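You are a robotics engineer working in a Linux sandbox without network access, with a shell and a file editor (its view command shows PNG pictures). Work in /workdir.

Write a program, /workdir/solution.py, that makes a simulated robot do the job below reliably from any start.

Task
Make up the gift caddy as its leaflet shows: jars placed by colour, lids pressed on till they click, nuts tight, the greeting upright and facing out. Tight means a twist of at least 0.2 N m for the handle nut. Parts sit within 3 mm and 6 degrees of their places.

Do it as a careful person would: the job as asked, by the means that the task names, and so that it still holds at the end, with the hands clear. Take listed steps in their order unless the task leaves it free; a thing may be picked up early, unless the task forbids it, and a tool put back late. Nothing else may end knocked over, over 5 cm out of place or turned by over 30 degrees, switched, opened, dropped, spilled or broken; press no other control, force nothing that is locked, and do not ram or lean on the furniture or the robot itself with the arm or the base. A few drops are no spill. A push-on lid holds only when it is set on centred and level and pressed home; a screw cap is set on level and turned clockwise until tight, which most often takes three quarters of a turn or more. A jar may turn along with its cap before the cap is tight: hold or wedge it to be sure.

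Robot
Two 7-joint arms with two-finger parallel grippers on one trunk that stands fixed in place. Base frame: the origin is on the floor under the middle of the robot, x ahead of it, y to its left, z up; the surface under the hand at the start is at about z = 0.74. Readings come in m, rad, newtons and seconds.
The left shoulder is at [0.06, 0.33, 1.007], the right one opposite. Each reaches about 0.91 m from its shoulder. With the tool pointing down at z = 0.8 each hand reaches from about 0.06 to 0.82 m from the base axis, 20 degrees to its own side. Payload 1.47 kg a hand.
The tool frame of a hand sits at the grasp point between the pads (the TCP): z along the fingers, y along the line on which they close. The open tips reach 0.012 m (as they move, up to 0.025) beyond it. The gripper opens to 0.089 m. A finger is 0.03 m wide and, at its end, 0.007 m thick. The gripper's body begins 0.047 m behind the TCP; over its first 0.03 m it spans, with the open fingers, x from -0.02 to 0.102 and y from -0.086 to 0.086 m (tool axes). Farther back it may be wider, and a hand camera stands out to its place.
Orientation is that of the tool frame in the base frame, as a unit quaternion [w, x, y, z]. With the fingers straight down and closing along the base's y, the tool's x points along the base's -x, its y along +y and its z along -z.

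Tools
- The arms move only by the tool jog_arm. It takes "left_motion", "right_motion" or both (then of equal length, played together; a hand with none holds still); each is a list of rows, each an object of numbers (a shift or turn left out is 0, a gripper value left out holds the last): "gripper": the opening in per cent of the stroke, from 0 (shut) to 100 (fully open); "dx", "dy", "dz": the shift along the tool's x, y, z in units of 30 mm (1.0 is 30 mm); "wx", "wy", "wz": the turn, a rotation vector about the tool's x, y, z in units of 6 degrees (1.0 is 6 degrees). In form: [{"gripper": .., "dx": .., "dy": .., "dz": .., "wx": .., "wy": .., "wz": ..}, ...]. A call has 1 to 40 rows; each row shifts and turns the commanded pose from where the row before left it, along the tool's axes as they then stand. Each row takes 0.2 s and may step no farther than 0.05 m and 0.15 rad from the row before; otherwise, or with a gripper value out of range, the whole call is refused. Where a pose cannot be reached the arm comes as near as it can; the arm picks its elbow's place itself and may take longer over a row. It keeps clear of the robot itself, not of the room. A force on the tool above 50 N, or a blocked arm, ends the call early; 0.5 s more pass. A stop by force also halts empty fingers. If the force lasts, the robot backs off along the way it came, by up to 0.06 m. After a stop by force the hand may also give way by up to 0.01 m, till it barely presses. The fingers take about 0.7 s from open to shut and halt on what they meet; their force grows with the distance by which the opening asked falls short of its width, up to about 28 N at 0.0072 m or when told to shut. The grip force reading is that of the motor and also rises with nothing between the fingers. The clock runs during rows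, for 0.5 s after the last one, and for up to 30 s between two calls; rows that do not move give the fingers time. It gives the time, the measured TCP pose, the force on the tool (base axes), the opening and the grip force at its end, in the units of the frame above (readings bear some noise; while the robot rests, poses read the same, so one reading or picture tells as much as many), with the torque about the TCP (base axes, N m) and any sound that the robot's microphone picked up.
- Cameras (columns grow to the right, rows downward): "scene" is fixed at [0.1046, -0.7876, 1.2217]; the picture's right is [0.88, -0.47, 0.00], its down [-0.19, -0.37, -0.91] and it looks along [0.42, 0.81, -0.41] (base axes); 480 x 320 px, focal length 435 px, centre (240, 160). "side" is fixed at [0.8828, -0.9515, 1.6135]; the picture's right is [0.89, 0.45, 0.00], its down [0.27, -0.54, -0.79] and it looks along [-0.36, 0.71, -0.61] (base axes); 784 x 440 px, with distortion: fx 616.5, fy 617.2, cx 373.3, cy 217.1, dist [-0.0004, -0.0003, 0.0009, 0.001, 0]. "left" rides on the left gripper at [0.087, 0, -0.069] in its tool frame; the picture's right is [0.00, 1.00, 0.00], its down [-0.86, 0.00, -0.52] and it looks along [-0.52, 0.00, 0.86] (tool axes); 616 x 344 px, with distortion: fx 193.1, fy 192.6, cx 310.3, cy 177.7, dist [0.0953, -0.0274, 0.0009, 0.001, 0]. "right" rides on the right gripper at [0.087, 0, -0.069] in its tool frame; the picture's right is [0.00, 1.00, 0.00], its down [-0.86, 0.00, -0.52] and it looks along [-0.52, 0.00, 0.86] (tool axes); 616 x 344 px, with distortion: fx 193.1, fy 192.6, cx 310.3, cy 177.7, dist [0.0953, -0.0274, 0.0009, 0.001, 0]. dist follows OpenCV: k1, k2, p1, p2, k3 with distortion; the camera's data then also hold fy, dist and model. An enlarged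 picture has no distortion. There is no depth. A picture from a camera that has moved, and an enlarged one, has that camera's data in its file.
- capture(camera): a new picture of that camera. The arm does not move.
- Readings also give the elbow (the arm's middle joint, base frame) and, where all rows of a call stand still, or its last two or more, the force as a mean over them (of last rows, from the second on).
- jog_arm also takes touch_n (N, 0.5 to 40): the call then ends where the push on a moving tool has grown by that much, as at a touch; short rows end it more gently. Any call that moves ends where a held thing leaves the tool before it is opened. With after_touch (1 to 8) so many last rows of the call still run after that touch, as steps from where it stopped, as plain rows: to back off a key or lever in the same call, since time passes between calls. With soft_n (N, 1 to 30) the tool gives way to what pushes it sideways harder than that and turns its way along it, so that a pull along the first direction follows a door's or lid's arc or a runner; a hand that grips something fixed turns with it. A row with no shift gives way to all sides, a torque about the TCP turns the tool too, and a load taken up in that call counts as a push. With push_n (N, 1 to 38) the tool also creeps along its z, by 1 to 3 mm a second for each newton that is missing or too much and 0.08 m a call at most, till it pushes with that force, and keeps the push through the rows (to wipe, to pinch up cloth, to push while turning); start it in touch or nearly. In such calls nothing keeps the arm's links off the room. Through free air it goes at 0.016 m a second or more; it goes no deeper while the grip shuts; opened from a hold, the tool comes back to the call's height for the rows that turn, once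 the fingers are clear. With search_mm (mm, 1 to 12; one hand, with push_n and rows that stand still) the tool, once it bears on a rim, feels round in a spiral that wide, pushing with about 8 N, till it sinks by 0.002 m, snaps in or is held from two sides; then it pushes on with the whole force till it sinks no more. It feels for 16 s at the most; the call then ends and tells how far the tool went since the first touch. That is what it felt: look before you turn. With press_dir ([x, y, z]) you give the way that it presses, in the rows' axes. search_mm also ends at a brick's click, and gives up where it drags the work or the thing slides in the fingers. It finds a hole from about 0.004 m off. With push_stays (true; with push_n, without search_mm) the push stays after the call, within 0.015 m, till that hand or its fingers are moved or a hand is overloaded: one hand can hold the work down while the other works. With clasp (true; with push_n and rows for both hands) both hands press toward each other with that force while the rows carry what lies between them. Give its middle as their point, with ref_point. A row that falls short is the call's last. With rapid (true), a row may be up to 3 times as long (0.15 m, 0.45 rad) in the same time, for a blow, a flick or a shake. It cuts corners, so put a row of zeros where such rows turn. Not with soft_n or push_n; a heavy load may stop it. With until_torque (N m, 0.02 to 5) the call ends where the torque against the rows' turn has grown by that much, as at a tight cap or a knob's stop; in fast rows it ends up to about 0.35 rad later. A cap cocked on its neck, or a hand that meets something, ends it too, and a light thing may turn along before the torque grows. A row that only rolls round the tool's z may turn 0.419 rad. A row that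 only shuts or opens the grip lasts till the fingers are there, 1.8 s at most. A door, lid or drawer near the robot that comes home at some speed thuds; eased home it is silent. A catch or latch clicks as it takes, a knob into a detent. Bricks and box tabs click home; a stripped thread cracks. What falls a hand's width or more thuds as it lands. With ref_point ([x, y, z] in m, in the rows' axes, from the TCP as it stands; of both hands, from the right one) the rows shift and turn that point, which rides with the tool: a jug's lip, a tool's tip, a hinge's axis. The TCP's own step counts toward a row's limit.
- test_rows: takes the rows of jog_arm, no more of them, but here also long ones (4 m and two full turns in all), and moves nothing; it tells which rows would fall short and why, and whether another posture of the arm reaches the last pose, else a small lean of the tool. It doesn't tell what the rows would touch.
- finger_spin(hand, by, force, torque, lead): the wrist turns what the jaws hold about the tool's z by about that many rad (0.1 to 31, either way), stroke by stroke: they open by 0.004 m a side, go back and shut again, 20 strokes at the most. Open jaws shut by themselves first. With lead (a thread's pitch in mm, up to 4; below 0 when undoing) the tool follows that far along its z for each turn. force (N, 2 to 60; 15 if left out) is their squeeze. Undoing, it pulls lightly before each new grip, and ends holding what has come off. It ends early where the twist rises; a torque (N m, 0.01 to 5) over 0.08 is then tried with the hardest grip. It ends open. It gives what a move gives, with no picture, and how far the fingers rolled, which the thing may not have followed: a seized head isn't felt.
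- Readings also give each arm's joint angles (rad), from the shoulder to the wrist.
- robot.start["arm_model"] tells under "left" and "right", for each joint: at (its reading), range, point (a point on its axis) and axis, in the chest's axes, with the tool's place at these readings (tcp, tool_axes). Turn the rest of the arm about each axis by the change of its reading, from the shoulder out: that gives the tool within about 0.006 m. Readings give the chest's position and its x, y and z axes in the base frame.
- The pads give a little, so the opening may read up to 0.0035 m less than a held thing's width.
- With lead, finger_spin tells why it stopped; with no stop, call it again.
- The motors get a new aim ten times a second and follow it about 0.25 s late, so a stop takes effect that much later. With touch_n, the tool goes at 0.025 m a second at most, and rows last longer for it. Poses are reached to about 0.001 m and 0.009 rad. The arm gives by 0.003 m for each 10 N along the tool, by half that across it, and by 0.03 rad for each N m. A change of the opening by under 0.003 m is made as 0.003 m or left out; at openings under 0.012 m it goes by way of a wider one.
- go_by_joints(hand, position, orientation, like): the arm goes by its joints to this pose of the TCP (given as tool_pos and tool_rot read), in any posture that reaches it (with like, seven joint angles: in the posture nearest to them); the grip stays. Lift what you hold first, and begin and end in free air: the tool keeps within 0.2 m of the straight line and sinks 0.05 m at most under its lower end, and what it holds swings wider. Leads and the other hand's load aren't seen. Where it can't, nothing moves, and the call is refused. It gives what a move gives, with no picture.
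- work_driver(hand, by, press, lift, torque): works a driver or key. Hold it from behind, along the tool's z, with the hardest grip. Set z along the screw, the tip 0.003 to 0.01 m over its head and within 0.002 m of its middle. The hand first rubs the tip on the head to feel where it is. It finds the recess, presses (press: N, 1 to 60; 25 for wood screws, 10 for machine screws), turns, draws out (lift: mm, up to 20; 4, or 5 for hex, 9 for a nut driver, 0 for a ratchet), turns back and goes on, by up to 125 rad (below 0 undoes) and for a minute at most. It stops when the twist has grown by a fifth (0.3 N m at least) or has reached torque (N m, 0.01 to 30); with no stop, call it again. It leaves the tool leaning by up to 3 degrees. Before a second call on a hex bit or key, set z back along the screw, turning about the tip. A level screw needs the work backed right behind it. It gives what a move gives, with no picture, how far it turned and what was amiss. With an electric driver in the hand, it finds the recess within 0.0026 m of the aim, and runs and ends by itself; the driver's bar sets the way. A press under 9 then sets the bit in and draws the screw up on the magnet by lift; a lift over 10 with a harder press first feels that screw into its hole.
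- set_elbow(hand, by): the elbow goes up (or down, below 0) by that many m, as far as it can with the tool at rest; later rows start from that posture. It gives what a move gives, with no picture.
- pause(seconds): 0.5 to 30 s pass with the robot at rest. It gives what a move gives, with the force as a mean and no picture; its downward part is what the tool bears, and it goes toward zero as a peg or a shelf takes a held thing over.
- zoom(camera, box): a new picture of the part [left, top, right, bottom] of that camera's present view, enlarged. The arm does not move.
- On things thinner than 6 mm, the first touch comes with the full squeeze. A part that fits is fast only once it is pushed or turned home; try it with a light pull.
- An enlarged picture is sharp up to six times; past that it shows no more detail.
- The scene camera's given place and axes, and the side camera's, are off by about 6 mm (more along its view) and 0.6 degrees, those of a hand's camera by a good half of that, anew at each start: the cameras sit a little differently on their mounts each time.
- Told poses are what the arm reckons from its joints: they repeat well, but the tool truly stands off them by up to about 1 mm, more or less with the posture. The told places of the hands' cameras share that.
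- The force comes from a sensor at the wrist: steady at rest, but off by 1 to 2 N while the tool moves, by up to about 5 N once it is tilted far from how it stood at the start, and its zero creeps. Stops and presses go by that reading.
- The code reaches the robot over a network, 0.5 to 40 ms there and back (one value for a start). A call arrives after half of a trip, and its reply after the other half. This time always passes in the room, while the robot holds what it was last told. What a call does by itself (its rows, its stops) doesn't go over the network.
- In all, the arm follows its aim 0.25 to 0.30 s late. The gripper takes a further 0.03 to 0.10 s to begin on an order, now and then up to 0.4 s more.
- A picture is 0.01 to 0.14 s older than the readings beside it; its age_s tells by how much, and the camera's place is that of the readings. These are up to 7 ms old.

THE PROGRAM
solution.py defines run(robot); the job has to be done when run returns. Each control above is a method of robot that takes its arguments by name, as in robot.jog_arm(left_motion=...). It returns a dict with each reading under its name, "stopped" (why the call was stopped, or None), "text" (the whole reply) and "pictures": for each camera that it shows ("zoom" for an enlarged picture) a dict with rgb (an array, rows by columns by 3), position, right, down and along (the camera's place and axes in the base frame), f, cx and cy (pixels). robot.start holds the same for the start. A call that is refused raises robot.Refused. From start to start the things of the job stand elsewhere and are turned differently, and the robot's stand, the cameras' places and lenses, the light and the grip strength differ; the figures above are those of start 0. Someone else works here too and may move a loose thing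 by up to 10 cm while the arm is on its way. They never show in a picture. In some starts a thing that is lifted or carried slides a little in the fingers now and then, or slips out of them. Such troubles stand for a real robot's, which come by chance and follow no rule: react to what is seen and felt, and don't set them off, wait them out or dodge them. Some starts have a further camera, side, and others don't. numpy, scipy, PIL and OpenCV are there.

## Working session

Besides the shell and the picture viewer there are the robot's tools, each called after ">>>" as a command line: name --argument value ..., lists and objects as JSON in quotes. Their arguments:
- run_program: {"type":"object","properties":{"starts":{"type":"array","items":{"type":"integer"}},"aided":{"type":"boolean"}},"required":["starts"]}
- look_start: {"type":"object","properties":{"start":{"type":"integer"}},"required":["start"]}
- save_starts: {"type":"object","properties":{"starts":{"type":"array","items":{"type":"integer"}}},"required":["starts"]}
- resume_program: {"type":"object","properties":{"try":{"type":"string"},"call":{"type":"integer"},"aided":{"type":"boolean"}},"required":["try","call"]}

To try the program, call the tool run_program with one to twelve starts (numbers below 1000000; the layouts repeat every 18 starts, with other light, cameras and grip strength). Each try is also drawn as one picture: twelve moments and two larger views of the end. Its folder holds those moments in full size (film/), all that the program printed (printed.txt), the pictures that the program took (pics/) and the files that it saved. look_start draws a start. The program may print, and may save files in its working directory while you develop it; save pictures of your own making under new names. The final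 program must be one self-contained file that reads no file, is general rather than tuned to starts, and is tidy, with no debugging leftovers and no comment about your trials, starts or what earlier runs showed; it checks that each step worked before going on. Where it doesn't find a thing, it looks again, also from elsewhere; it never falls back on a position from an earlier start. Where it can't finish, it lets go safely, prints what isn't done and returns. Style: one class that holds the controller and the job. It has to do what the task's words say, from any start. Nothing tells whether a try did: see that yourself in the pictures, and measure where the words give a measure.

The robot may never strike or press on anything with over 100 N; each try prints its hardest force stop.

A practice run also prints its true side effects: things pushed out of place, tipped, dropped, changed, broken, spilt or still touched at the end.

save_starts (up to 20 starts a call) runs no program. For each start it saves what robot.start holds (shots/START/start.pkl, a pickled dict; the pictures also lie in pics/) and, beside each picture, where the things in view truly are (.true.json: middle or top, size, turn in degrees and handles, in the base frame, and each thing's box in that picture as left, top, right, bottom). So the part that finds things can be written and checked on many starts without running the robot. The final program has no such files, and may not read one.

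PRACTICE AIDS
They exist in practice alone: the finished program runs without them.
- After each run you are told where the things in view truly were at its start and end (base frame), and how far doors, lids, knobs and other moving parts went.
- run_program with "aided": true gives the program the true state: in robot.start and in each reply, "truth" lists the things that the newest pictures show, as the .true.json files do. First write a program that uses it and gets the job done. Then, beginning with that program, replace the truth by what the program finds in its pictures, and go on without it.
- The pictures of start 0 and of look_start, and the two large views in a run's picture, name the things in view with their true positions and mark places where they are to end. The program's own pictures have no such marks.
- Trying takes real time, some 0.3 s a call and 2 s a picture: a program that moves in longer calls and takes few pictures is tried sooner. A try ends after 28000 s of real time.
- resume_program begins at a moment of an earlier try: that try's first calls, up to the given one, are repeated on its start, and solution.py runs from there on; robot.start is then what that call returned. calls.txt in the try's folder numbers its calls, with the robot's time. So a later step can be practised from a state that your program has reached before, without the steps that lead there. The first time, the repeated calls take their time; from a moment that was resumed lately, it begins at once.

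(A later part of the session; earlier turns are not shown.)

```bash
cd /workdir && cat src/p3_fit.py src/p4_find.py
```

```text
# ---------------------------------------------------------------- fitting shapes to pictures

def make_view(shot, hand, tool, mount, opening, gains):
    """An undistorted picture with its camera's pose and the pixels that the hand itself leaves free."""
    rgb = np.asarray(shot["rgb"])
    tone = cv2.GaussianBlur(np.sqrt(rgb.astype(np.float32) / 255 + 0.02), (0, 0), 0.7)
    grain = max(float(np.median(np.linalg.norm(np.diff(tone, axis=1), axis=2))), 0.002)
    view = Record(rgb=rgb, tone=tone, grain=grain, f=shot["f"], centre=np.array([shot["cx"], shot["cy"]]) - 0.5,
                  hand=hand, tool=tool, camera=tool @ mount, free=np.ones(rgb.shape[:2], np.uint8), gains=gains, tints={})
    body = hand_at(opening + 0.002).shape
    for solid in [body[0], *body[6:]]:
        corners = carry(inverse(mount), rim(solid, 1.5 * MM))
        cv2.fillConvexPoly(view.free, cv2.convexHull(np.round(project(view, corners)).astype(np.int32)), 0)
    return view


def project(view, points):
    """Pixel places of points that are given in the camera's frame."""
    return points[..., :2] / np.maximum(points[..., 2:], 0.01) * view.f + view.centre


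def sample(image, pixels):
    flat = pixels.reshape(-1, 2).astype(np.float32)
    padded = np.resize(flat, (len(flat) // 1000 + 1, 1000, 2))
    values = cv2.remap(image, padded, None, cv2.INTER_LINEAR, borderMode=cv2.BORDER_REPLICATE)
    return values.reshape(-1, *image.shape[2:])[:len(flat)].reshape(*pixels.shape[:-1], *image.shape[2:])


def shown(view, pixels, margin=4):
    """Which pixels lie in the picture and not on the hand."""
    inside = ((pixels > margin) & (pixels < np.array(view.rgb.shape[1::-1]) - 1 - margin)).all(-1)
    return inside & (sample(view.free, pixels) > 0)


def unhidden(view, points, others):
    """Which points (base frame) lie in the picture with neither the hand nor the other things before them."""
    local = carry(inverse(view.camera), points)
    seen = shown(view, project(view, local)) & (local[:, 2] > 0.02)
    for other, frame in others:
        back = inverse(frame)
        seen[seen] = ~hides(other.shape, carry(back, points[seen]), carry(back, view.camera[:3, 3]))
    return seen


def visible_edges(model, frame, view, others):
    """The model's edge points and their directions, as far as the view shows them."""
    eye = carry(inverse(frame), view.camera[:3, 3])
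    sides = outline(model.drawn, eye, model.step)
    points, tangents = (np.vstack(pair) for pair in zip(model.edges, sides))
    seen = ~hides(model.drawn, points, eye)
    seen &= np.linalg.norm(np.cross(unit(eye - points), tangents), axis=1) > 0.15
    seen[seen] = unhidden(view, carry(frame, points[seen]), others)
    return points[seen], tangents[seen]


def edge_normals(view, to_camera, points, tangents):
    pixels = project(view, carry(to_camera, points))
    along = unit(project(view, carry(to_camera, points + 0.1 * MM * tangents)) - pixels)
    return pixels, along[..., ::-1] * (1, -1)


def nearest_edges(view, pixels, normals, reach):
    """For each pixel, how far along its normal the picture's edge lies, and how clear that is (0 to 1)."""
    steps = np.arange(-np.ceil(2 * reach) - 2, np.ceil(2 * reach) + 2.1, 0.5)
    line = pixels[:, None] + normals[:, None] * steps[:, None]
    along = normals[:, None, ::-1] * (-1, 1)
    profile = sum(sample(view.tone, line + shift * along) for shift in (-1.5, 0, 1.5)) / 3
    slope = np.linalg.norm(profile[:, 2:] - profile[:, :-2], axis=2)
    before, middle, after = slope[:, :-2], slope[:, 1:-1], slope[:, 2:]
    steps = steps[2:-2]
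    clear = np.clip(middle / (middle + 4 * view.grain) * 1.25 - 0.25, 0, 1)
    best = ((middle >= before) & (middle > after)) * np.sqrt(middle) * clear * np.exp(-0.5 * (steps / reach) ** 2)
    at = np.arange(len(pixels)), best.argmax(1)
    fine = 0.25 * (after[at] - before[at]) / np.maximum(2 * middle[at] - before[at] - after[at], 1e-6)
    return steps[at[1]] + np.clip(fine, -0.5, 0.5), clear[at] * (best[at] > 0)


def fit_edges(sightings, placed, spread, reaches):
    """Adjust some figures till the models' edges lie on the pictures' edges.

    sightings: (view, model, other things) for each picture; placed(figures) gives for each of them the poses
    of the camera and of the model. The figures start at zero and are expected within `spread` of it; each
    round looks for edges within its reach (mm).
    Returns the figures and, for each sighting, the share of the model's edges that were found.
    """
    spread = np.asarray(spread, float)
    figures = np.zeros(len(spread))
    for reach in reaches:
        marks = []
        for (view, model, others), (camera, frame) in zip(sightings, placed(figures)):
            view = Record(**{**vars(view), "camera": camera})
            points, tangents = visible_edges(model, frame, view, others)
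            pixels, normals = edge_normals(view, inverse(camera) @ frame, points, tangents)
            per_mm = view.f * MM / max(carry(inverse(camera) @ frame, model.middle)[2], 0.05)
            fine = max(1.0, 0.3 * per_mm)
            offsets, clear = nearest_edges(view, pixels, normals, max(fine, reach * per_mm))
            marks.append(Record(view=view, points=points, normals=normals / fine, clear=clear,
                                goals=pixels + normals * offsets[:, None],
                                reach=np.full(len(points), max(1.0, reach * per_mm / fine))))

        def misses(values):
            return [((project(m.view, carry(inverse(camera) @ frame, m.points)) - m.goals) * m.normals).sum(1)
                    for m, (camera, frame) in zip(marks, placed(values))]

        miss = np.concatenate(misses(figures))
        clear, reach = np.concatenate([m.clear for m in marks]), np.concatenate([m.reach for m in marks])
        slopes = np.stack([(np.concatenate(misses(figures + 1e-5 * row)) - miss) / 1e-5
                           for row in np.eye(len(spread))], 1)
        change = np.zeros(len(spread))
        for scale in np.geomspace(reach, np.maximum(0.4, reach / 4), 6) if len(miss) else ():
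            weight = 0.25 * clear / (1 + ((miss + slopes @ change) / scale) ** 2) ** 2 / scale ** 2
            change = -np.linalg.solve((slopes.T * weight) @ slopes + np.diag(spread ** -2.0),
                                      (slopes.T * weight) @ miss + figures / spread ** 2)
        figures = figures + change
    found = [np.mean((np.abs(miss) < 1.0) & (m.clear > 0.25)) if len(miss) >= 10 else np.nan
             for m, miss in zip(marks, misses(figures))]
    return figures, np.array(found)


def fit_pose(model, frame, views, others, shift, twist, reaches=(4, 3, 2, 1, 0.5), axes=None):
    """The pose near the given one that suits the views best, and the share of its edges that were found.

    It is expected within `shift` (mm) along and `twist` (degrees) about each of the base's or the given axes.
    """
    pivot = pose(carry(frame, model.middle), axes)

    def moved(figures):
        return pivot @ nudge(figures) @ inverse(pivot) @ frame

    figures, found = fit_edges([(view, model, others) for view in views],
                               lambda values: [(view.camera, moved(values)) for view in views],
                               np.r_[np.array(shift) * MM, np.radians(twist)], reaches)
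    return moved(figures), 0.0 if np.isnan(found).all() else float(np.nanmean(found))


def fit_mount(views, caddy, others):
    """How the camera truly sits on the hand, from its views of the caddy. Also the caddy's pose and the share found."""
    def solved(figures):
        return MOUNT @ nudge(figures[:6]), caddy @ nudge(figures[6:])

    def placed(figures):
        mount, frame = solved(figures)
        return [(view.tool @ mount, frame) for view in views]

    spread = np.r_[np.full(3, 4 * MM), np.full(3, 0.012), 8 * MM, 8 * MM, 0.02 * MM, 0.001, 0.001, 0.03]
    figures, found = fit_edges([(view, MODELS["caddy"], others) for view in views], placed, spread,
                               (7, 6, 5, 4, 3, 2, 1, 0.5, 0.3))
    return *solved(figures), float(np.min(np.nan_to_num(found)))


# ---------------------------------------------------------------- finding things by their colours

def white_balance(rgb):
    """Gains for red, green and blue that make the grey parts of the picture neutral."""
    pixels = np.asarray(rgb)[::2, ::2].reshape(-1, 3).astype(np.float32)
    pixels = pixels[(pixels.min(1) > 60) & (pixels.max(1) < 245)]
    gains = np.ones(3, np.float32)
    for tolerance in (0.25, 0.15, 0.1, 0.07):
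        balanced = pixels * gains
        grey = pixels[balanced.min(1) > (1 - tolerance) * balanced.max(1)]
        if len(grey) > 100:
            gains = 1 / np.median(grey / grey.mean(1, keepdims=True), 0)
    return gains


def tint(view, colour, blur=1):
    """A mask of the pixels that have the colour, blurred by so many pixels."""
    if (colour, blur) not in view.tints:
        balanced = cv2.GaussianBlur(view.rgb.astype(np.float32), (0, 0), 0.8) * view.gains / 255
        hue, saturation, value = cv2.split(cv2.cvtColor(balanced, cv2.COLOR_RGB2HSV))
        mask = np.any([((hue - first) % 360 < last - first) & (saturation >= least) & (saturation <= most)
                       for first, last, least, most in COLOURS[colour]], 0) & (value > 0.06)
        view.tints[colour, blur] = cv2.GaussianBlur(mask.astype(np.float32), (0, 0), blur)
    return view.tints[colour, blur]


def blinded(view, others):
    """The view without the pixels that the other things take up."""
    free = view.free.copy()
    for other, frame in others:
        for solid in other.shape:
            corners = carry(inverse(view.camera) @ frame, rim(solid, 2 * MM))
            if corners[:, 2].min() > 0.02:
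                cv2.fillConvexPoly(free, cv2.convexHull(np.round(project(view, corners)).astype(np.int32)), 0)
    return Record(**{**vars(view), "free": free})


def coloured_share(patches, frames, views, blur):
    """For each pose, the share of the patches' points that the views show in the patches' colours."""
    hits, seen = np.zeros((2, len(frames)))
    for view, (colour, rows) in product(views, patches):
        change = (inverse(view.camera) @ frames).astype(np.float32)
        points, normals = (rows[:, i:i + 3] @ change[:, :3, :3].transpose(0, 2, 1) for i in (0, 3))
        points += change[:, None, :3, 3]
        pixels = project(view, points)
        weight = np.clip(-(normals * unit(points)).sum(2) - 0.15, 0, 1) * shown(view, pixels, 1) * (points[..., 2] > 0.02)
        width = np.clip(round(blur * view.f / np.linalg.norm(change[:, :3, 3], axis=1).mean()), 1, 12)
        hits += (weight * sample(tint(view, colour, int(width)), pixels)).sum(1)
        seen += weight.sum(1)
    return hits / (seen + 0.02 * sum(len(rows) for _, rows in patches) + 1e-6)


def agreement(model, frames, views, blur=MM):
    """For each pose, how much more the views show the model's colours on it than beside it (up to 1)."""
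    frames = np.asarray(frames)
    return coloured_share(model.painted, frames, views, blur) - 0.7 * coloured_share(model.beside, frames, views, blur)


def seeds(model, views, middle, reach, step):
    """Places on a grid round the middle, at the middle's height, where the views show the model's colour."""
    offsets = np.mgrid[-reach:reach:step, -reach:reach:step].reshape(2, -1).T
    places = middle + np.c_[offsets, np.zeros(len(offsets))]
    hits, seen = np.zeros(len(places)), np.zeros(len(places))
    for view in views:
        local = carry(inverse(view.camera), places)
        pixels = project(view, local)
        width = int(view.f * min(model.half[0], 0.026) / np.linalg.norm(view.camera[:3, 3] - middle)) * 2 + 1
        weight = shown(view, pixels, 1) & (local[:, 2] > 0.02)
        mask = sum(tint(view, colour) for colour, _ in model.painted) * view.free
        hits += weight * sample(cv2.blur(mask, (width, width)), pixels)
        seen += weight
    return places[hits > 0.25 * seen]


def climb(model, frame, views, step, angle):
    """Slide and turn the pose on its support till its colour agrees best. Returns it with its agreement."""
    for _ in range(5):
        middle = carry(frame, model.middle)
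        tries = [pose(middle + (x, y, 0)) @ spin(2, turned) @ pose(-middle) @ frame
                 for x, y, turned in product((0, -step, step), (0, -step, step), (0, -angle, angle) if angle else (0,))]
        scores = agreement(model, tries, views, step / 3)
        frame, step, angle = tries[scores.argmax()], step * 0.6, angle * 0.6
    return frame, scores.max()


def beyond(board, points):
    """How far each point lies outside the board, along the board's x and y."""
    return np.abs(carry(inverse(board), points)[..., :2]) - MODELS["board"].half[:2]


def support(board, points, overhang=0.0):
    """The height of what lies under each point: the board or the table."""
    return np.where(beyond(board, points).max(-1) < overhang, BOARD_TOP, TABLE_TOP) if board is not None else BOARD_TOP


def attitudes(kind):
    """The ways in which a thing of this kind rests on a level surface."""
    if kind in JARS:
        return [pose()] + [pose((0, 0, 0.026)) @ spin(2, yaw) @ spin(1, 90) for yaw in range(0, 180, 20)]
    yaws = {"board": range(-15, 16, 5), "caddy": range(0, 180, 10), "bar": range(0, 180, 5)}
    return [spin(2, yaw) for yaw in yaws.get(kind, (0,))]


def candidates(kind, views, middle, reach, board, count=1):
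    """Up to `count` poses near the middle where the views show such a thing, each with its agreement."""
    model = MODELS[kind]
    step = float(np.clip(0.2 * model.half[0], 0.004, 0.014))
    places = seeds(model, views, np.r_[middle[:2], BOARD_TOP + model.middle[2]], reach, step)
    frames = np.zeros((0, 4, 4))
    for attitude in attitudes(kind):
        turned = np.tile(attitude, (len(places), 1, 1))
        turned[:, :2, 3] = places[:, :2] - carry(attitude, model.middle)[:2]
        turned[:, 2, 3] += support(board, places, 0.008)
        frames = np.vstack([frames, turned])
    scores = [score for first in range(0, len(frames), 2000)
              for score in agreement(model, frames[first:first + 2000], views, step / 2)]
    frames, found = frames[np.argsort(scores)[::-1]], []
    while len(frames) and len(found) < count:
        frame, score = climb(model, frames[0], views, step, 90 / len(attitudes(kind)) if len(attitudes(kind)) > 1 else 0)
        found.append((frame, score))
        middles = frames[:, :3, :3] @ model.middle + frames[:, :3, 3]
        frames = frames[np.linalg.norm(middles - carry(frame, model.middle), axis=1) > 1.6 * model.half[:2].max()]
    return found


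def tipped(model, frame, board):
    """The pose of a flat thing that has tipped over the board's edge onto the table, or None where it cannot."""
    outside = beyond(board, carry(frame, model.middle))
    axis = int(outside.argmax())
    outward = board[:3, axis] * np.sign(carry(inverse(board), frame[:3, 3])[axis])
    edge = board[:3, 3] + outward * MODELS["board"].half[axis]
    overhang = ((carry(frame, model.hull) - edge) @ outward).max()
    if outside.max() < -0.005 or overhang > 2 * model.half[0] + 0.02:
        return None
    angle = np.arcsin(min((BOARD_TOP - TABLE_TOP) / max(overhang, MM), 0.6))
    hinge = pose(edge, turn(np.cross(UP, outward) * angle)) @ pose(-edge)
    result = hinge @ lifted(frame, BOARD_TOP - frame[2, 3])
    return pose((carry(frame, model.middle) - carry(result, model.middle)) * (1, 1, 0)) @ result


def mouth_first(frame, views):
    """Above 0 if a lying jar's z points to its mouth: the label's large letters stand on that side."""
    heights = np.linspace(1, 9, 9)[:, None, None] * MM * UP
    ring = np.array([(np.cos(a), np.sin(a), 0) for a in np.radians(range(0, 360, 3))])
    balance = 0.0
    for view in views:
        change = inverse(view.camera) @ frame
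        facing = -(unit(carry(change, 0.026 * ring + MODELS[JARS[0]].middle)) * (ring @ change[:3, :3].T)).sum(1)
        for side in (-1, 1):
            pixels = project(view, carry(change, 0.026 * ring[facing > 0.4] + (np.mean(LABEL_Z) * MM * UP + side * heights)))
            tones = sample(view.tone, pixels)
            balance += side * (np.maximum(np.linalg.norm(np.diff(tones, axis=1), axis=2) - 2 * view.grain, 0)
                               * shown(view, pixels)[:, 1:]).sum()
    return balance


def settle(kind, frame, views, others, board):
    """The exact pose of a thing that rests near the given pose, and the share of its edges that show there."""
    model = MODELS[kind]
    outside = beyond(board, carry(frame, model.middle)).max()
    level = (4, 4, 0.3), (0.01, 0.01, 6)
    if kind in JARS:
        frame, found = fit_pose(model, frame, views, others, *level)
        if lean(frame) > 45 and mouth_first(frame, views) < 0:
            frame = frame @ pose(model.middle) @ spin(0, 180) @ pose(-model.middle)
        return frame, found
    frame = pose(frame[:3, 3] * (1, 1, 0), spin(2, heading(frame)))
    fits = [fit_pose(model, lifted(frame, height), views, others, *level)
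            for height, possible in ((BOARD_TOP, outside < 0.006), (TABLE_TOP, outside > 0.006)) if possible]
    leaning = tipped(model, lifted(frame, BOARD_TOP), board)
    if leaning is not None:
        fits.append(fit_pose(model, leaning, views, others, (4, 4, 1.5), (4, 4, 4)))
    return max(fits, key=lambda fit: fit[1])


def find_parts(views, wanted, middle, reach, others, board):
    """The loose parts near the middle, as (kind, pose), up to the wanted number of each kind."""
    found = []
    for group in ((*JARS, "lid"), ("bar", "nut")):
        taken = others + [(MODELS[kind], frame) for kind, frame in found]
        rest = [blinded(view, taken) for view in views]
        offers = []
        for kind in (kind for kind in group if wanted.get(kind)):
            for frame, score in candidates(kind, rest, middle, reach, board, wanted[kind] + 1):
                if score > 0.22:
                    frame, share = settle(kind, frame, views, taken, board)
                    offers.append((score + share, kind, frame))
        for quality, kind, frame in sorted(offers, key=lambda offer: -offer[0]):
            taken = others + [(MODELS[kind], frame) for kind, frame in found]
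            if quality > 0.8 and sum(kind == other for other, _ in found) < wanted[kind] \
                    and gap(MODELS[kind], frame, taken) > -0.005:
                found.append((kind, frame))
    return found


def find_leaflet(views, board):
    """The pose of the leaflet that leans behind the board, or None."""
    frames = [board @ pose((x, y, TABLE_TOP - BOARD_TOP)) @ spin(2, yaw) @ spin(1, 29)
              for x in np.arange(0.17, 0.3, 0.012) for y in np.arange(-0.12, 0.22, 0.012) for yaw in range(-20, 21, 5)]
    model = MODELS["leaflet"]
    frame, score = climb(model, frames[agreement(model, frames, views, 0.006).argmax()], views, 0.008, 2)
    return frame if score > 0.5 else None


def find_plates(views, wanted, racks, others):
    """The plates that stand in the racks, as (kind, pose), up to the wanted number of each kind."""
    offers = []
    for rack, kind in product(racks, PLATES):
        if wanted.get(kind) and rack.model.half[1] < MODELS[kind].half[1] and (kind == "plaque") == (rack is racks[-1]):
            frame, found = fit_pose(MODELS[kind], rack.frame, views, others, (1, 4, 0.01), (0.01, 0.01, 1),
                                    (3, 2, 1, 0.5), rack.frame)
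            offers.append((found, kind, frame))
    found = []
    for share, kind, frame in sorted(offers, key=lambda offer: -offer[0]):
        if share > 0.5 and sum(kind == other for other, _ in found) < wanted[kind] \
                and gap(MODELS[kind], frame, [(MODELS[other], place) for other, place in found]) > 0:
            found.append((kind, frame))
    return found
```

```bash
cd /workdir && cat src/p5_control.py src/p6_look.py
```

```text
# ---------------------------------------------------------------- the controller and the job

class CaddyJob:
    """Drives the two arms through the leaflet's steps. A step that goes wrong raises RuntimeError."""

    def __init__(self, robot):
        self.robot = robot
        self.state = robot.start
        chest = pose(self.state["chest position"])
        self.chains = {hand: arm_chain(self.state["arm_model"][hand], chest) for hand in HANDS}
        self.aim = {hand: self.tool(hand) for hand in HANDS}
        self.aim_exact = dict.fromkeys(HANDS, False)
        self.mount = dict.fromkeys(HANDS, MOUNT)
        self.gains = {}
        self.held = dict.fromkeys(HANDS)
        self.board = Record(name="board", model=MODELS["board"], frame=None)
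        self.caddy = Record(name="caddy", model=MODELS["caddy"], frame=None)
        self.leaflet = Record(name="leaflet", model=MODELS["leaflet"], frame=None)
        self.racks = []
        self.things = [Record(name=f"{kind} {i}", kind=kind, model=MODELS[kind], frame=None, home=None, studied=False)
                       for i, (kind, _, _) in enumerate(sum(STEPS, []))]
        self.steps = [[Record(name=f"place {i}", kind=kind, anchor=self.caddy, home=home, entry=entry * MM, thing=None)
                       for i, (kind, home, entry) in enumerate(step)] for step in STEPS]
        for cell, place in zip(self.steps[2], self.steps[3]):
            place.anchor = cell
        self.stances = {}

    # ------------------------------------------------------------ readings and the room

    def tool(self, hand):
        w, x, y, z = self.state[hand + "_tool_rot"]
        return pose(self.state[hand + "_tool_pos"], Rotation.from_quat([x, y, z, w]).as_matrix())

    def opening(self, hand):
        return self.state[hand + "_opening"]

    def joints(self, hand):
        return np.array(self.state[hand + "_joint angles"])

    def supports(self):
        return [] if self.board.frame is None else [(self.board.model, self.board.frame), (TABLE, self.board.frame)]

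    def obstacles(self, *without):
        """What stands on the board and the table, as far as it is known."""
        return [(thing.model, thing.frame) for thing in (self.caddy, self.leaflet, *self.racks, *self.things)
                if thing.frame is not None and thing not in without and thing not in self.held.values()]

    def place_caddy(self, frame):
        self.caddy.frame = frame
        for thing in self.things:
            if thing.home is not None:
                thing.frame = frame @ thing.home

    # ------------------------------------------------------------ moving

    def jog(self, hand, poses, **options):
        """Lead the tool through the poses, one row each. Returns why it stopped, or None."""
        for first in range(0, len(poses), 40):
            rows, way = [], [self.aim[hand], *poses[first:first + 40]]
            for goal in way[1:]:
                step = inverse(self.aim[hand]) @ goal
                values = np.r_[step[:3, 3] / 0.03, turn_vector(step) / np.radians(6)].round(7)
                rows.append(dict(zip(("dx", "dy", "dz", "wx", "wy", "wz"), map(float, values))))
                self.aim[hand] = goal
            self.state = self.robot.jog_arm(**{hand + "_motion": rows}, **options)
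            if self.state["stopped"] or "push_n" in options:
                self.lose_aim(hand)
            if "row's line" in (self.state["stopped"] or ""):
                line = [blend(a, b, share) for a, b in zip(way, way[1:]) for share in np.linspace(0, 1, 21)]
                self.aim[hand] = min(line, key=lambda frame: stride(frame, self.aim[hand], 0.005))
            if self.state["stopped"]:
                return self.state["stopped"]
        return None

    def lose_aim(self, hand):
        self.aim[hand], self.aim_exact[hand] = self.tool(hand), False

    def through(self, hand, waypoints, step=0.025):
        """The poses of the rows that lead straight from one waypoint to the next."""
        return [frame for a, b in zip([self.aim[hand], *waypoints], waypoints) for frame in straight(a, b, step)]

    def move(self, hand, *waypoints, step=0.025, settle=3):
        """Go through free air from waypoint to waypoint, and let the arm come to rest."""
        stopped = self.jog(hand, self.through(hand, waypoints, step) + [waypoints[-1]] * settle)
        if stopped:
            raise RuntimeError(stopped)
        if np.linalg.norm(self.tool(hand)[:3, 3] - waypoints[-1][:3, 3]) > 0.005:
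            self.lose_aim(hand)
            raise RuntimeError(f"the {hand} hand fell short")

    def arrive(self, hand, *waypoints):
        """Like move, but with a last step that is too large for the motors to leave out."""
        *way, goal = waypoints
        self.move(hand, *way, lifted(goal, 0.004) @ spin(2, 1.6), goal)

    def set_posture(self, hand, goal, angles):
        """Go by the joints, which also tells the exact pose that the arm is commanded to."""
        x, y, z, w = Rotation.from_matrix(goal[:3, :3]).as_quat()
        try:
            self.state = self.robot.go_by_joints(hand=hand, position=goal[:3, 3].tolist(),
                                                 orientation=[float(v) for v in (w, x, y, z)], like=angles.tolist())
        except self.robot.Refused:
            return
        self.aim[hand], self.aim_exact[hand] = goal, True
        if self.state["stopped"]:
            self.lose_aim(hand)
            raise RuntimeError(self.state["stopped"])

    def bodies(self, hand):
        """The hand and what it holds, each with its pose in the tool's frame."""
        thing = self.held[hand]
        return [(hand_at(self.opening(hand)), pose())] + ([(thing.model, thing.in_hand)] if thing else [])

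    def ladder(self, hand, frame, bodies, back=0.0, level=SAFE_Z):
        """Poses that lead from this one back along the tool and then up, till the bodies are above the level.

        They draw toward the shoulder where the arm needs it. None if it cannot follow.
        """
        chain = self.chains[hand]
        start = frame @ pose((0, 0, -back))
        height = level - min(carry(start @ place, body.hull)[:, 2].min() for body, place in bodies)
        inward = unit((chain.points[0] - frame[:3, 3]) * (1, 1, 0))
        rungs, pull = [frame, start] if back else [frame], 0.0
        for rise in np.linspace(0, height, int(np.ceil(max(height, 0) / 0.02)) + 1)[1:]:
            while stretch(chain, pose(UP * rise + inward * pull) @ start) > FULL_STRETCH - 0.003:
                pull += 0.003
                if pull > rise + 0.01:
                    return None
            rungs.append(pose(UP * rise + inward * pull) @ start)
        return rungs

    def route(self, hand, goal):
        """Poses that lead to the goal clear of everything: up, across by the joints, and down."""
        chain, other, bodies = self.chains[hand], OTHER[hand], self.bodies(hand)
        obstacles = self.obstacles() + [(hand_at(self.opening(other)), self.tool(other))]
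        for level in SAFE_Z + np.array([-0.002, 0.03, 0.06, 0.1]):
            up, down = (self.ladder(hand, end, bodies, level=level) for end in (self.aim[hand], goal))
            end = down and joints_for(chain, down[-1])
            if up is None or end is None:
                continue
            begin = joints_for(chain, up[-1])
            if begin is None or abs(begin[6] - self.joints(hand)[6]) > 2:
                begin = self.joints(hand)
            fine = [forward(chain, begin + (end - begin) * share)[0] for share in np.linspace(0, 1, 25)]
            count = int(np.ceil(24 * max(stride(a, b, 0.04) for a, b in zip(fine, fine[1:])) + 0.01))
            errors = inverse(fine[0]) @ up[-1], inverse(fine[-1]) @ down[-1]
            across = [forward(chain, begin + (end - begin) * share)[0] @ blend(*errors, share)
                      for share in np.arange(1, count) / count]
            if all(gap(body, frame @ place, obstacles, 0.012) >= 0.012 for frame in across for body, place in bodies):
                return up[1:] + across + down[::-1]
        raise RuntimeError(f"no free way for the {hand} hand")

    def travel(self, hand, goal):
        """Bring the hand to a pose in free air, with the other hand out of the way."""
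        if goal is not PARKED[hand]:
            self.park(OTHER[hand])
        angles = joints_for(self.chains[hand], goal)
        if angles is None:
            raise RuntimeError(f"out of the {hand} hand's reach")
        self.move(hand, *self.route(hand, goal), step=0.045)
        if not self.aim_exact[hand] or abs(self.joints(hand)[2]) > 0.3:
            self.set_posture(hand, goal, angles)

    def park(self, hand):
        if stride(self.tool(hand), PARKED[hand], 0.02) > 1:
            self.travel(hand, PARKED[hand])

    def set_grip(self, hand, width):
        percent = float(np.clip(100 * width / STROKE, 0, 100))
        self.state = self.robot.jog_arm(**{hand + "_motion": [{"gripper": percent}, {}]})
        if self.state["stopped"]:
            self.lose_aim(hand)

    # ------------------------------------------------------------ looking

    def picture(self, hand, points=None, border=0.012):
        """A picture from the hand's camera, enlarged round the points (base frame) if some are given."""
        lens = self.robot.start["pictures"][hand]
        size = np.array(lens["rgb"].shape[1::-1], float)
        middle, half = size / 2, size / 2
        if points is not None:
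            local = carry(inverse(self.tool(hand) @ self.mount[hand]), points)
            flat = np.clip(local[:, :2] / np.maximum(local[:, 2:], 0.02), -1.5, 1.5)
            square = (flat ** 2).sum(1, keepdims=True)
            bent = flat * (1 + lens["dist"][0] * square + lens["dist"][1] * square ** 2)
            pixels = bent * lens["f"] + (lens["cx"], lens["cy"])
            low, high = np.clip([pixels.min(0), pixels.max(0)], 0, size)
            wanted = (high - low) / 2 + border * lens["f"] / max(np.median(local[:, 2]), 0.05)
            half = size / 2 * np.clip((wanted / half).max(), 1 / 5, 1)
            middle = np.clip((low + high) / 2, half, size - half)
        region = [int(round(v)) for v in (*(middle - half), *(middle + half))]
        shot = self.robot.zoom(camera=hand, box=region)["pictures"]["zoom"]
        if hand not in self.gains:
            self.gains[hand] = white_balance(shot["rgb"])
        axes = Rotation.from_matrix(np.array([shot["right"], shot["down"], shot["along"]]).T).as_matrix()
        tool = pose(self.tool(hand)[:3, 3], axes @ MOUNT[:3, :3].T)
        return make_view(shot, hand, tool, self.mount[hand], self.opening(hand), self.gains[hand])

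    def picture_of(self, hand, thing, border=0.012):
        return self.picture(hand, carry(thing.frame, thing.model.hull), border)

    def viewpoints(self, hand, target, distance, pitch):
        """Poses from which the hand's camera faces the target, by their wrist's roll.

        The camera looks straight down at a pitch of 30 degrees, and the tool does at 0.
        """
        inward = unit((self.chains[hand].points[0] - target) * (1, 1, 0))
        found = []
        for yaw in range(0, 360, 20):
            facing = spin(2, yaw) @ spin(1, pitch) @ DOWN
            sight = (facing @ MOUNT)[:3, :3] @ unit(np.array([0, -0.1, 1]))
            for slant in (0.0, 0.2, 0.4):
                frame = pose(target - distance * unit(sight - slant * inward) - facing[:3, :3] @ MOUNT[:3, 3], facing)
                frame = lifted(frame, max(SAFE_Z + 0.035 - frame[2, 3], 0))
                angles = joints_for(self.chains[hand], frame)
                if angles is not None and abs(angles[6]) < 2.3 and stretch(self.chains[hand], frame) < 0.63 \
                        and gap(hand_at(STROKE), frame, self.obstacles()) >= 0.03:
                    found.append((angles[6], frame))
                    break
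        return [frame for _, frame in sorted(found, key=lambda entry: entry[0])]

    def nearer_hand(self, point):
        return min(HANDS, key=lambda hand: np.linalg.norm(self.chains[hand].points[0] - point))

    def look_round(self, hand, target, radius, distance, shares, pitch=0):
        """Pictures of what lies within the radius of the target, from viewpoints at these shares of the wrist's roll."""
        frames = self.viewpoints(hand, target, distance, pitch)
        chosen = [frames[round(share * (len(frames) - 1))] for share in shares] if frames else []
        views = []
        for frame in chosen[::-1] if self.joints(hand)[6] > 0 else chosen:
            self.travel(hand, frame)
            views.append(self.picture(hand, target + rim(cylinder(radius / MM, (0, 30)), 0)))
        return views

    def overview(self, hand, y, x=0.47):
        """A wide picture from high above the table."""
        facing = spin(2, 180) @ spin(1, 31) @ DOWN
        self.travel(hand, pose(np.array([x, y, 1.17]) - facing[:3, :3] @ MOUNT[:3, 3], facing))
        return self.picture(hand)

    def find_caddy(self, views, middle, reach):
        """Find the caddy anew near the middle. Returns whether it was found."""
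        contents = [thing for thing in self.things if thing.home is not None]
        offers = candidates("caddy", views, middle, reach, self.board.frame)
        if not offers or offers[0][1] < 0.3:
            return False
        frame = offers[0][0]
        if self.caddy.frame is not None and frame[:3, 0] @ self.caddy.frame[:3, 0] < 0:
            frame = frame @ spin(2, 180)
        for reaches in ((8, 6, 4), (4, 3, 2, 1)):
            inside = [(thing.model, frame @ thing.home) for thing in contents]
            frame, found = fit_pose(self.caddy.model, frame, views, inside, (10, 10, 0.01), (0.01, 0.01, 4), reaches)
        if found > 0.4:
            self.place_caddy(frame)
        return found > 0.4

    def calibrate(self, hand, views):
        """Learn how the hand's camera truly sits, from views of the caddy. Returns all the views, corrected."""
        middle = carry(self.caddy.frame, (0, 0, 0.03))
        views = views + self.look_round(hand, middle, 0.12, 0.29, (0.0, 0.5, 1.0), pitch=0)
        views = views + self.look_round(hand, middle, 0.12, 0.29, (0.25, 0.75), pitch=30)
        for _ in range(2):
            self.mount[hand], frame, found = fit_mount(views, self.caddy.frame, self.obstacles(self.caddy))
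            for view in views:
                view.camera = view.tool @ self.mount[hand]
            front, back = (coloured_share(MODELS["holder"].painted, np.array([frame @ spin(2, yaw)]), views, MM)[0]
                           for yaw in (0, 180))
            self.place_caddy(frame if front >= back else frame @ spin(2, 180))
            if front >= back:
                break
        print("CAL", hand, found, front, back)  # DEV
        if found < 0.5 or len(views) < 4:
            raise RuntimeError("the caddy did not show clearly")
        return views

    def survey(self):
        """Find the board, the caddy and the leaflet, and calibrate both cameras."""
        for attempt in range(4):
            try:
                wide = {hand: [self.overview(hand, y + 0.04 * attempt, 0.47 + 0.02 * attempt)]
                        for hand, y in (("right", -0.1), ("left", 0.3))}
                views = wide["right"] + wide["left"]
                offers = candidates("board", views, np.array([0.55, 0.05]), 0.3, None)
                if not offers or offers[0][1] < 0.6:
                    raise RuntimeError("the board was not found")
                self.board.frame = offers[0][0]
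                self.leaflet.frame = find_leaflet(views, self.board.frame)
                if not self.find_caddy(views, self.board.frame[:3, 3], 0.35):
                    raise RuntimeError("the caddy was not found")
                views = [view for hand in HANDS for view in self.calibrate(hand, wide[hand])]
                break
            except RuntimeError as trouble:
                print("Looking again:", trouble)
        else:
            raise RuntimeError("the board and the caddy were not found")
        self.board.frame, _ = fit_pose(self.board.model, self.board.frame, views, self.obstacles(),
                                       (10, 10, 0.01), (0.01, 0.01, 2), (10, 8, 6, 4, 2, 1))
        self.leaflet.frame = find_leaflet(views, self.board.frame)
        self.racks = [Record(name=f"rack {i}", model=model, frame=self.board.frame @ frame)
                      for i, (_, frame, model) in enumerate(RACKS)]
        self.take_stock([view for hand in HANDS for view in wide[hand]])

    def take_stock(self, views=()):
        """Find all loose parts afresh, with further looks from elsewhere while some are missing."""
        loose = [thing for thing in self.things if thing.home is None and thing not in self.held.values()]
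        views = list(views)
        for pitch, shares in ((30, (0.5,)), (10, (0.2, 0.8)), (0, (0.0, 0.5, 1.0))):
            for hand, y in (("right", -0.27), ("right", -0.03), ("left", 0.2), ("left", 0.42)):
                if self.held[hand] is None:
                    views += self.look_round(hand, carry(self.board.frame, (0.02, y, 0)), 0.2, 0.36, shares, pitch)
            for thing in loose:
                thing.frame, thing.studied = None, False
            wanted = Counter(thing.kind for thing in loose)
            found = find_plates(views, wanted, self.racks, self.obstacles())
            others = self.obstacles() + [(MODELS[kind], frame) for kind, frame in found]
            found += find_parts(views, wanted, carry(self.board.frame, (0, 0.08, 0)), 0.52, others, self.board.frame)
            for kind, frame in found:
                next(thing for thing in loose if thing.kind == kind and thing.frame is None).frame = frame
            if len(found) == len(loose):
                return

    def relocate(self, thing, views):
        """Measure a resting thing where it is believed to be. Returns whether it is there."""
        others = self.obstacles(thing)
        if thing.kind in PLATES:
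            frame, found = fit_pose(thing.model, thing.frame, views, others, (1, 4, 0.3), (0.01, 1, 1),
                                    (3, 2, 1, 0.5, 0.3), thing.frame)
        else:
            offers = candidates(thing.kind, [blinded(view, others) for view in views],
                                carry(thing.frame, thing.model.middle), 0.013, self.board.frame)
            if not offers or offers[0][1] < 0.2:
                return False
            frame, found = settle(thing.kind, offers[0][0], views, others, self.board.frame)
        print("SEE", thing.name, round(found, 2), (carry(frame, thing.model.middle) * 1000).round(1), round(lean(frame)))  # DEV
        if found > 0.4:
            thing.frame = min((frame @ turned for turned in symmetries(thing.kind)),
                              key=lambda twin: stride(twin, thing.frame, 1.0))
        return found > 0.4

    def track(self, anchor, views, others):
        """Measure the caddy or a rack once more. Returns whether it is where it was believed to be."""
        level = pose(np.r_[anchor.frame[:2, 3], BOARD_TOP]) @ spin(2, heading(anchor.frame))
        frame, found = fit_pose(anchor.model, level, views, self.obstacles(anchor) + others, (3, 3, 0.5), (0.05, 0.05, 1),
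                                (4, 3, 2, 1, 0.5, 0.3))
        print("TRACK", round(found, 2), show(frame, anchor.frame), end=" ")  # DEV
        if found > 0.5:
            anchor.frame = frame
            self.place_caddy(self.caddy.frame)
        return found > 0.5

    def confirm(self, thing, views, others=(), height=0.01):
        """Measure a resting thing once more. Returns whether it is where it was believed to be."""
        plate = thing.kind in PLATES
        frame, found = fit_pose(thing.model, thing.frame, views, self.obstacles(thing) + list(others),
                                (0.7 if plate else 4, 4, height), (0.01, 0.01, 1 if plate else 4), (4, 3, 2, 1, 0.5, 0.3),
                                thing.frame if plate else None)
        print("CONFIRM", thing.name, round(found, 2), show(frame, thing.frame))  # DEV
        if found > 0.4:
            thing.frame = frame
            if thing.home is not None:
                thing.home = inverse(self.caddy.frame) @ frame
        return found > 0.4

    def sight(self, hand, thing, place, close):
        """Measure the held thing and what it goes into, both in the same pictures."""
        anchor = place.anchor if place.anchor in (self.board, *self.racks) else self.caddy
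        views = [self.picture_of(hand, thing if anchor is self.board else anchor, 0.03)]
        tool = views[0].tool
        if close:
            both = np.vstack([carry(frame, thing.model.hull) for frame in (tool @ thing.in_hand, self.goal(place))])
            views.append(self.picture(hand, both[carry(inverse(tool), both)[:, 0] > -0.03]))
            held, seen = fit_pose(thing.model, tool @ thing.in_hand, views, [], (1.5, 0.4, 0.7 if thing.kind in PLATES else 2),
                                  (0.2, 1, 0.2), (4, 3, 2, 1, 0.5, 0.3), tool)
            print("HELD", round(seen, 2), show(inverse(tool) @ held, thing.in_hand), end=" ")  # DEV
            if seen > 0.4:
                thing.in_hand = inverse(tool) @ held
        load = [(thing.model, tool @ thing.in_hand)]
        if anchor is not self.board and not self.track(anchor, views, load) and anchor is self.caddy:
            if not self.find_caddy([self.picture(hand)], anchor.frame[:3, 3], 0.14):
                raise RuntimeError("the caddy is not where it was")
        if not close and place.anchor in self.things and not self.confirm(place.anchor, views, load):
            raise RuntimeError("the jar is not where it was")
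```

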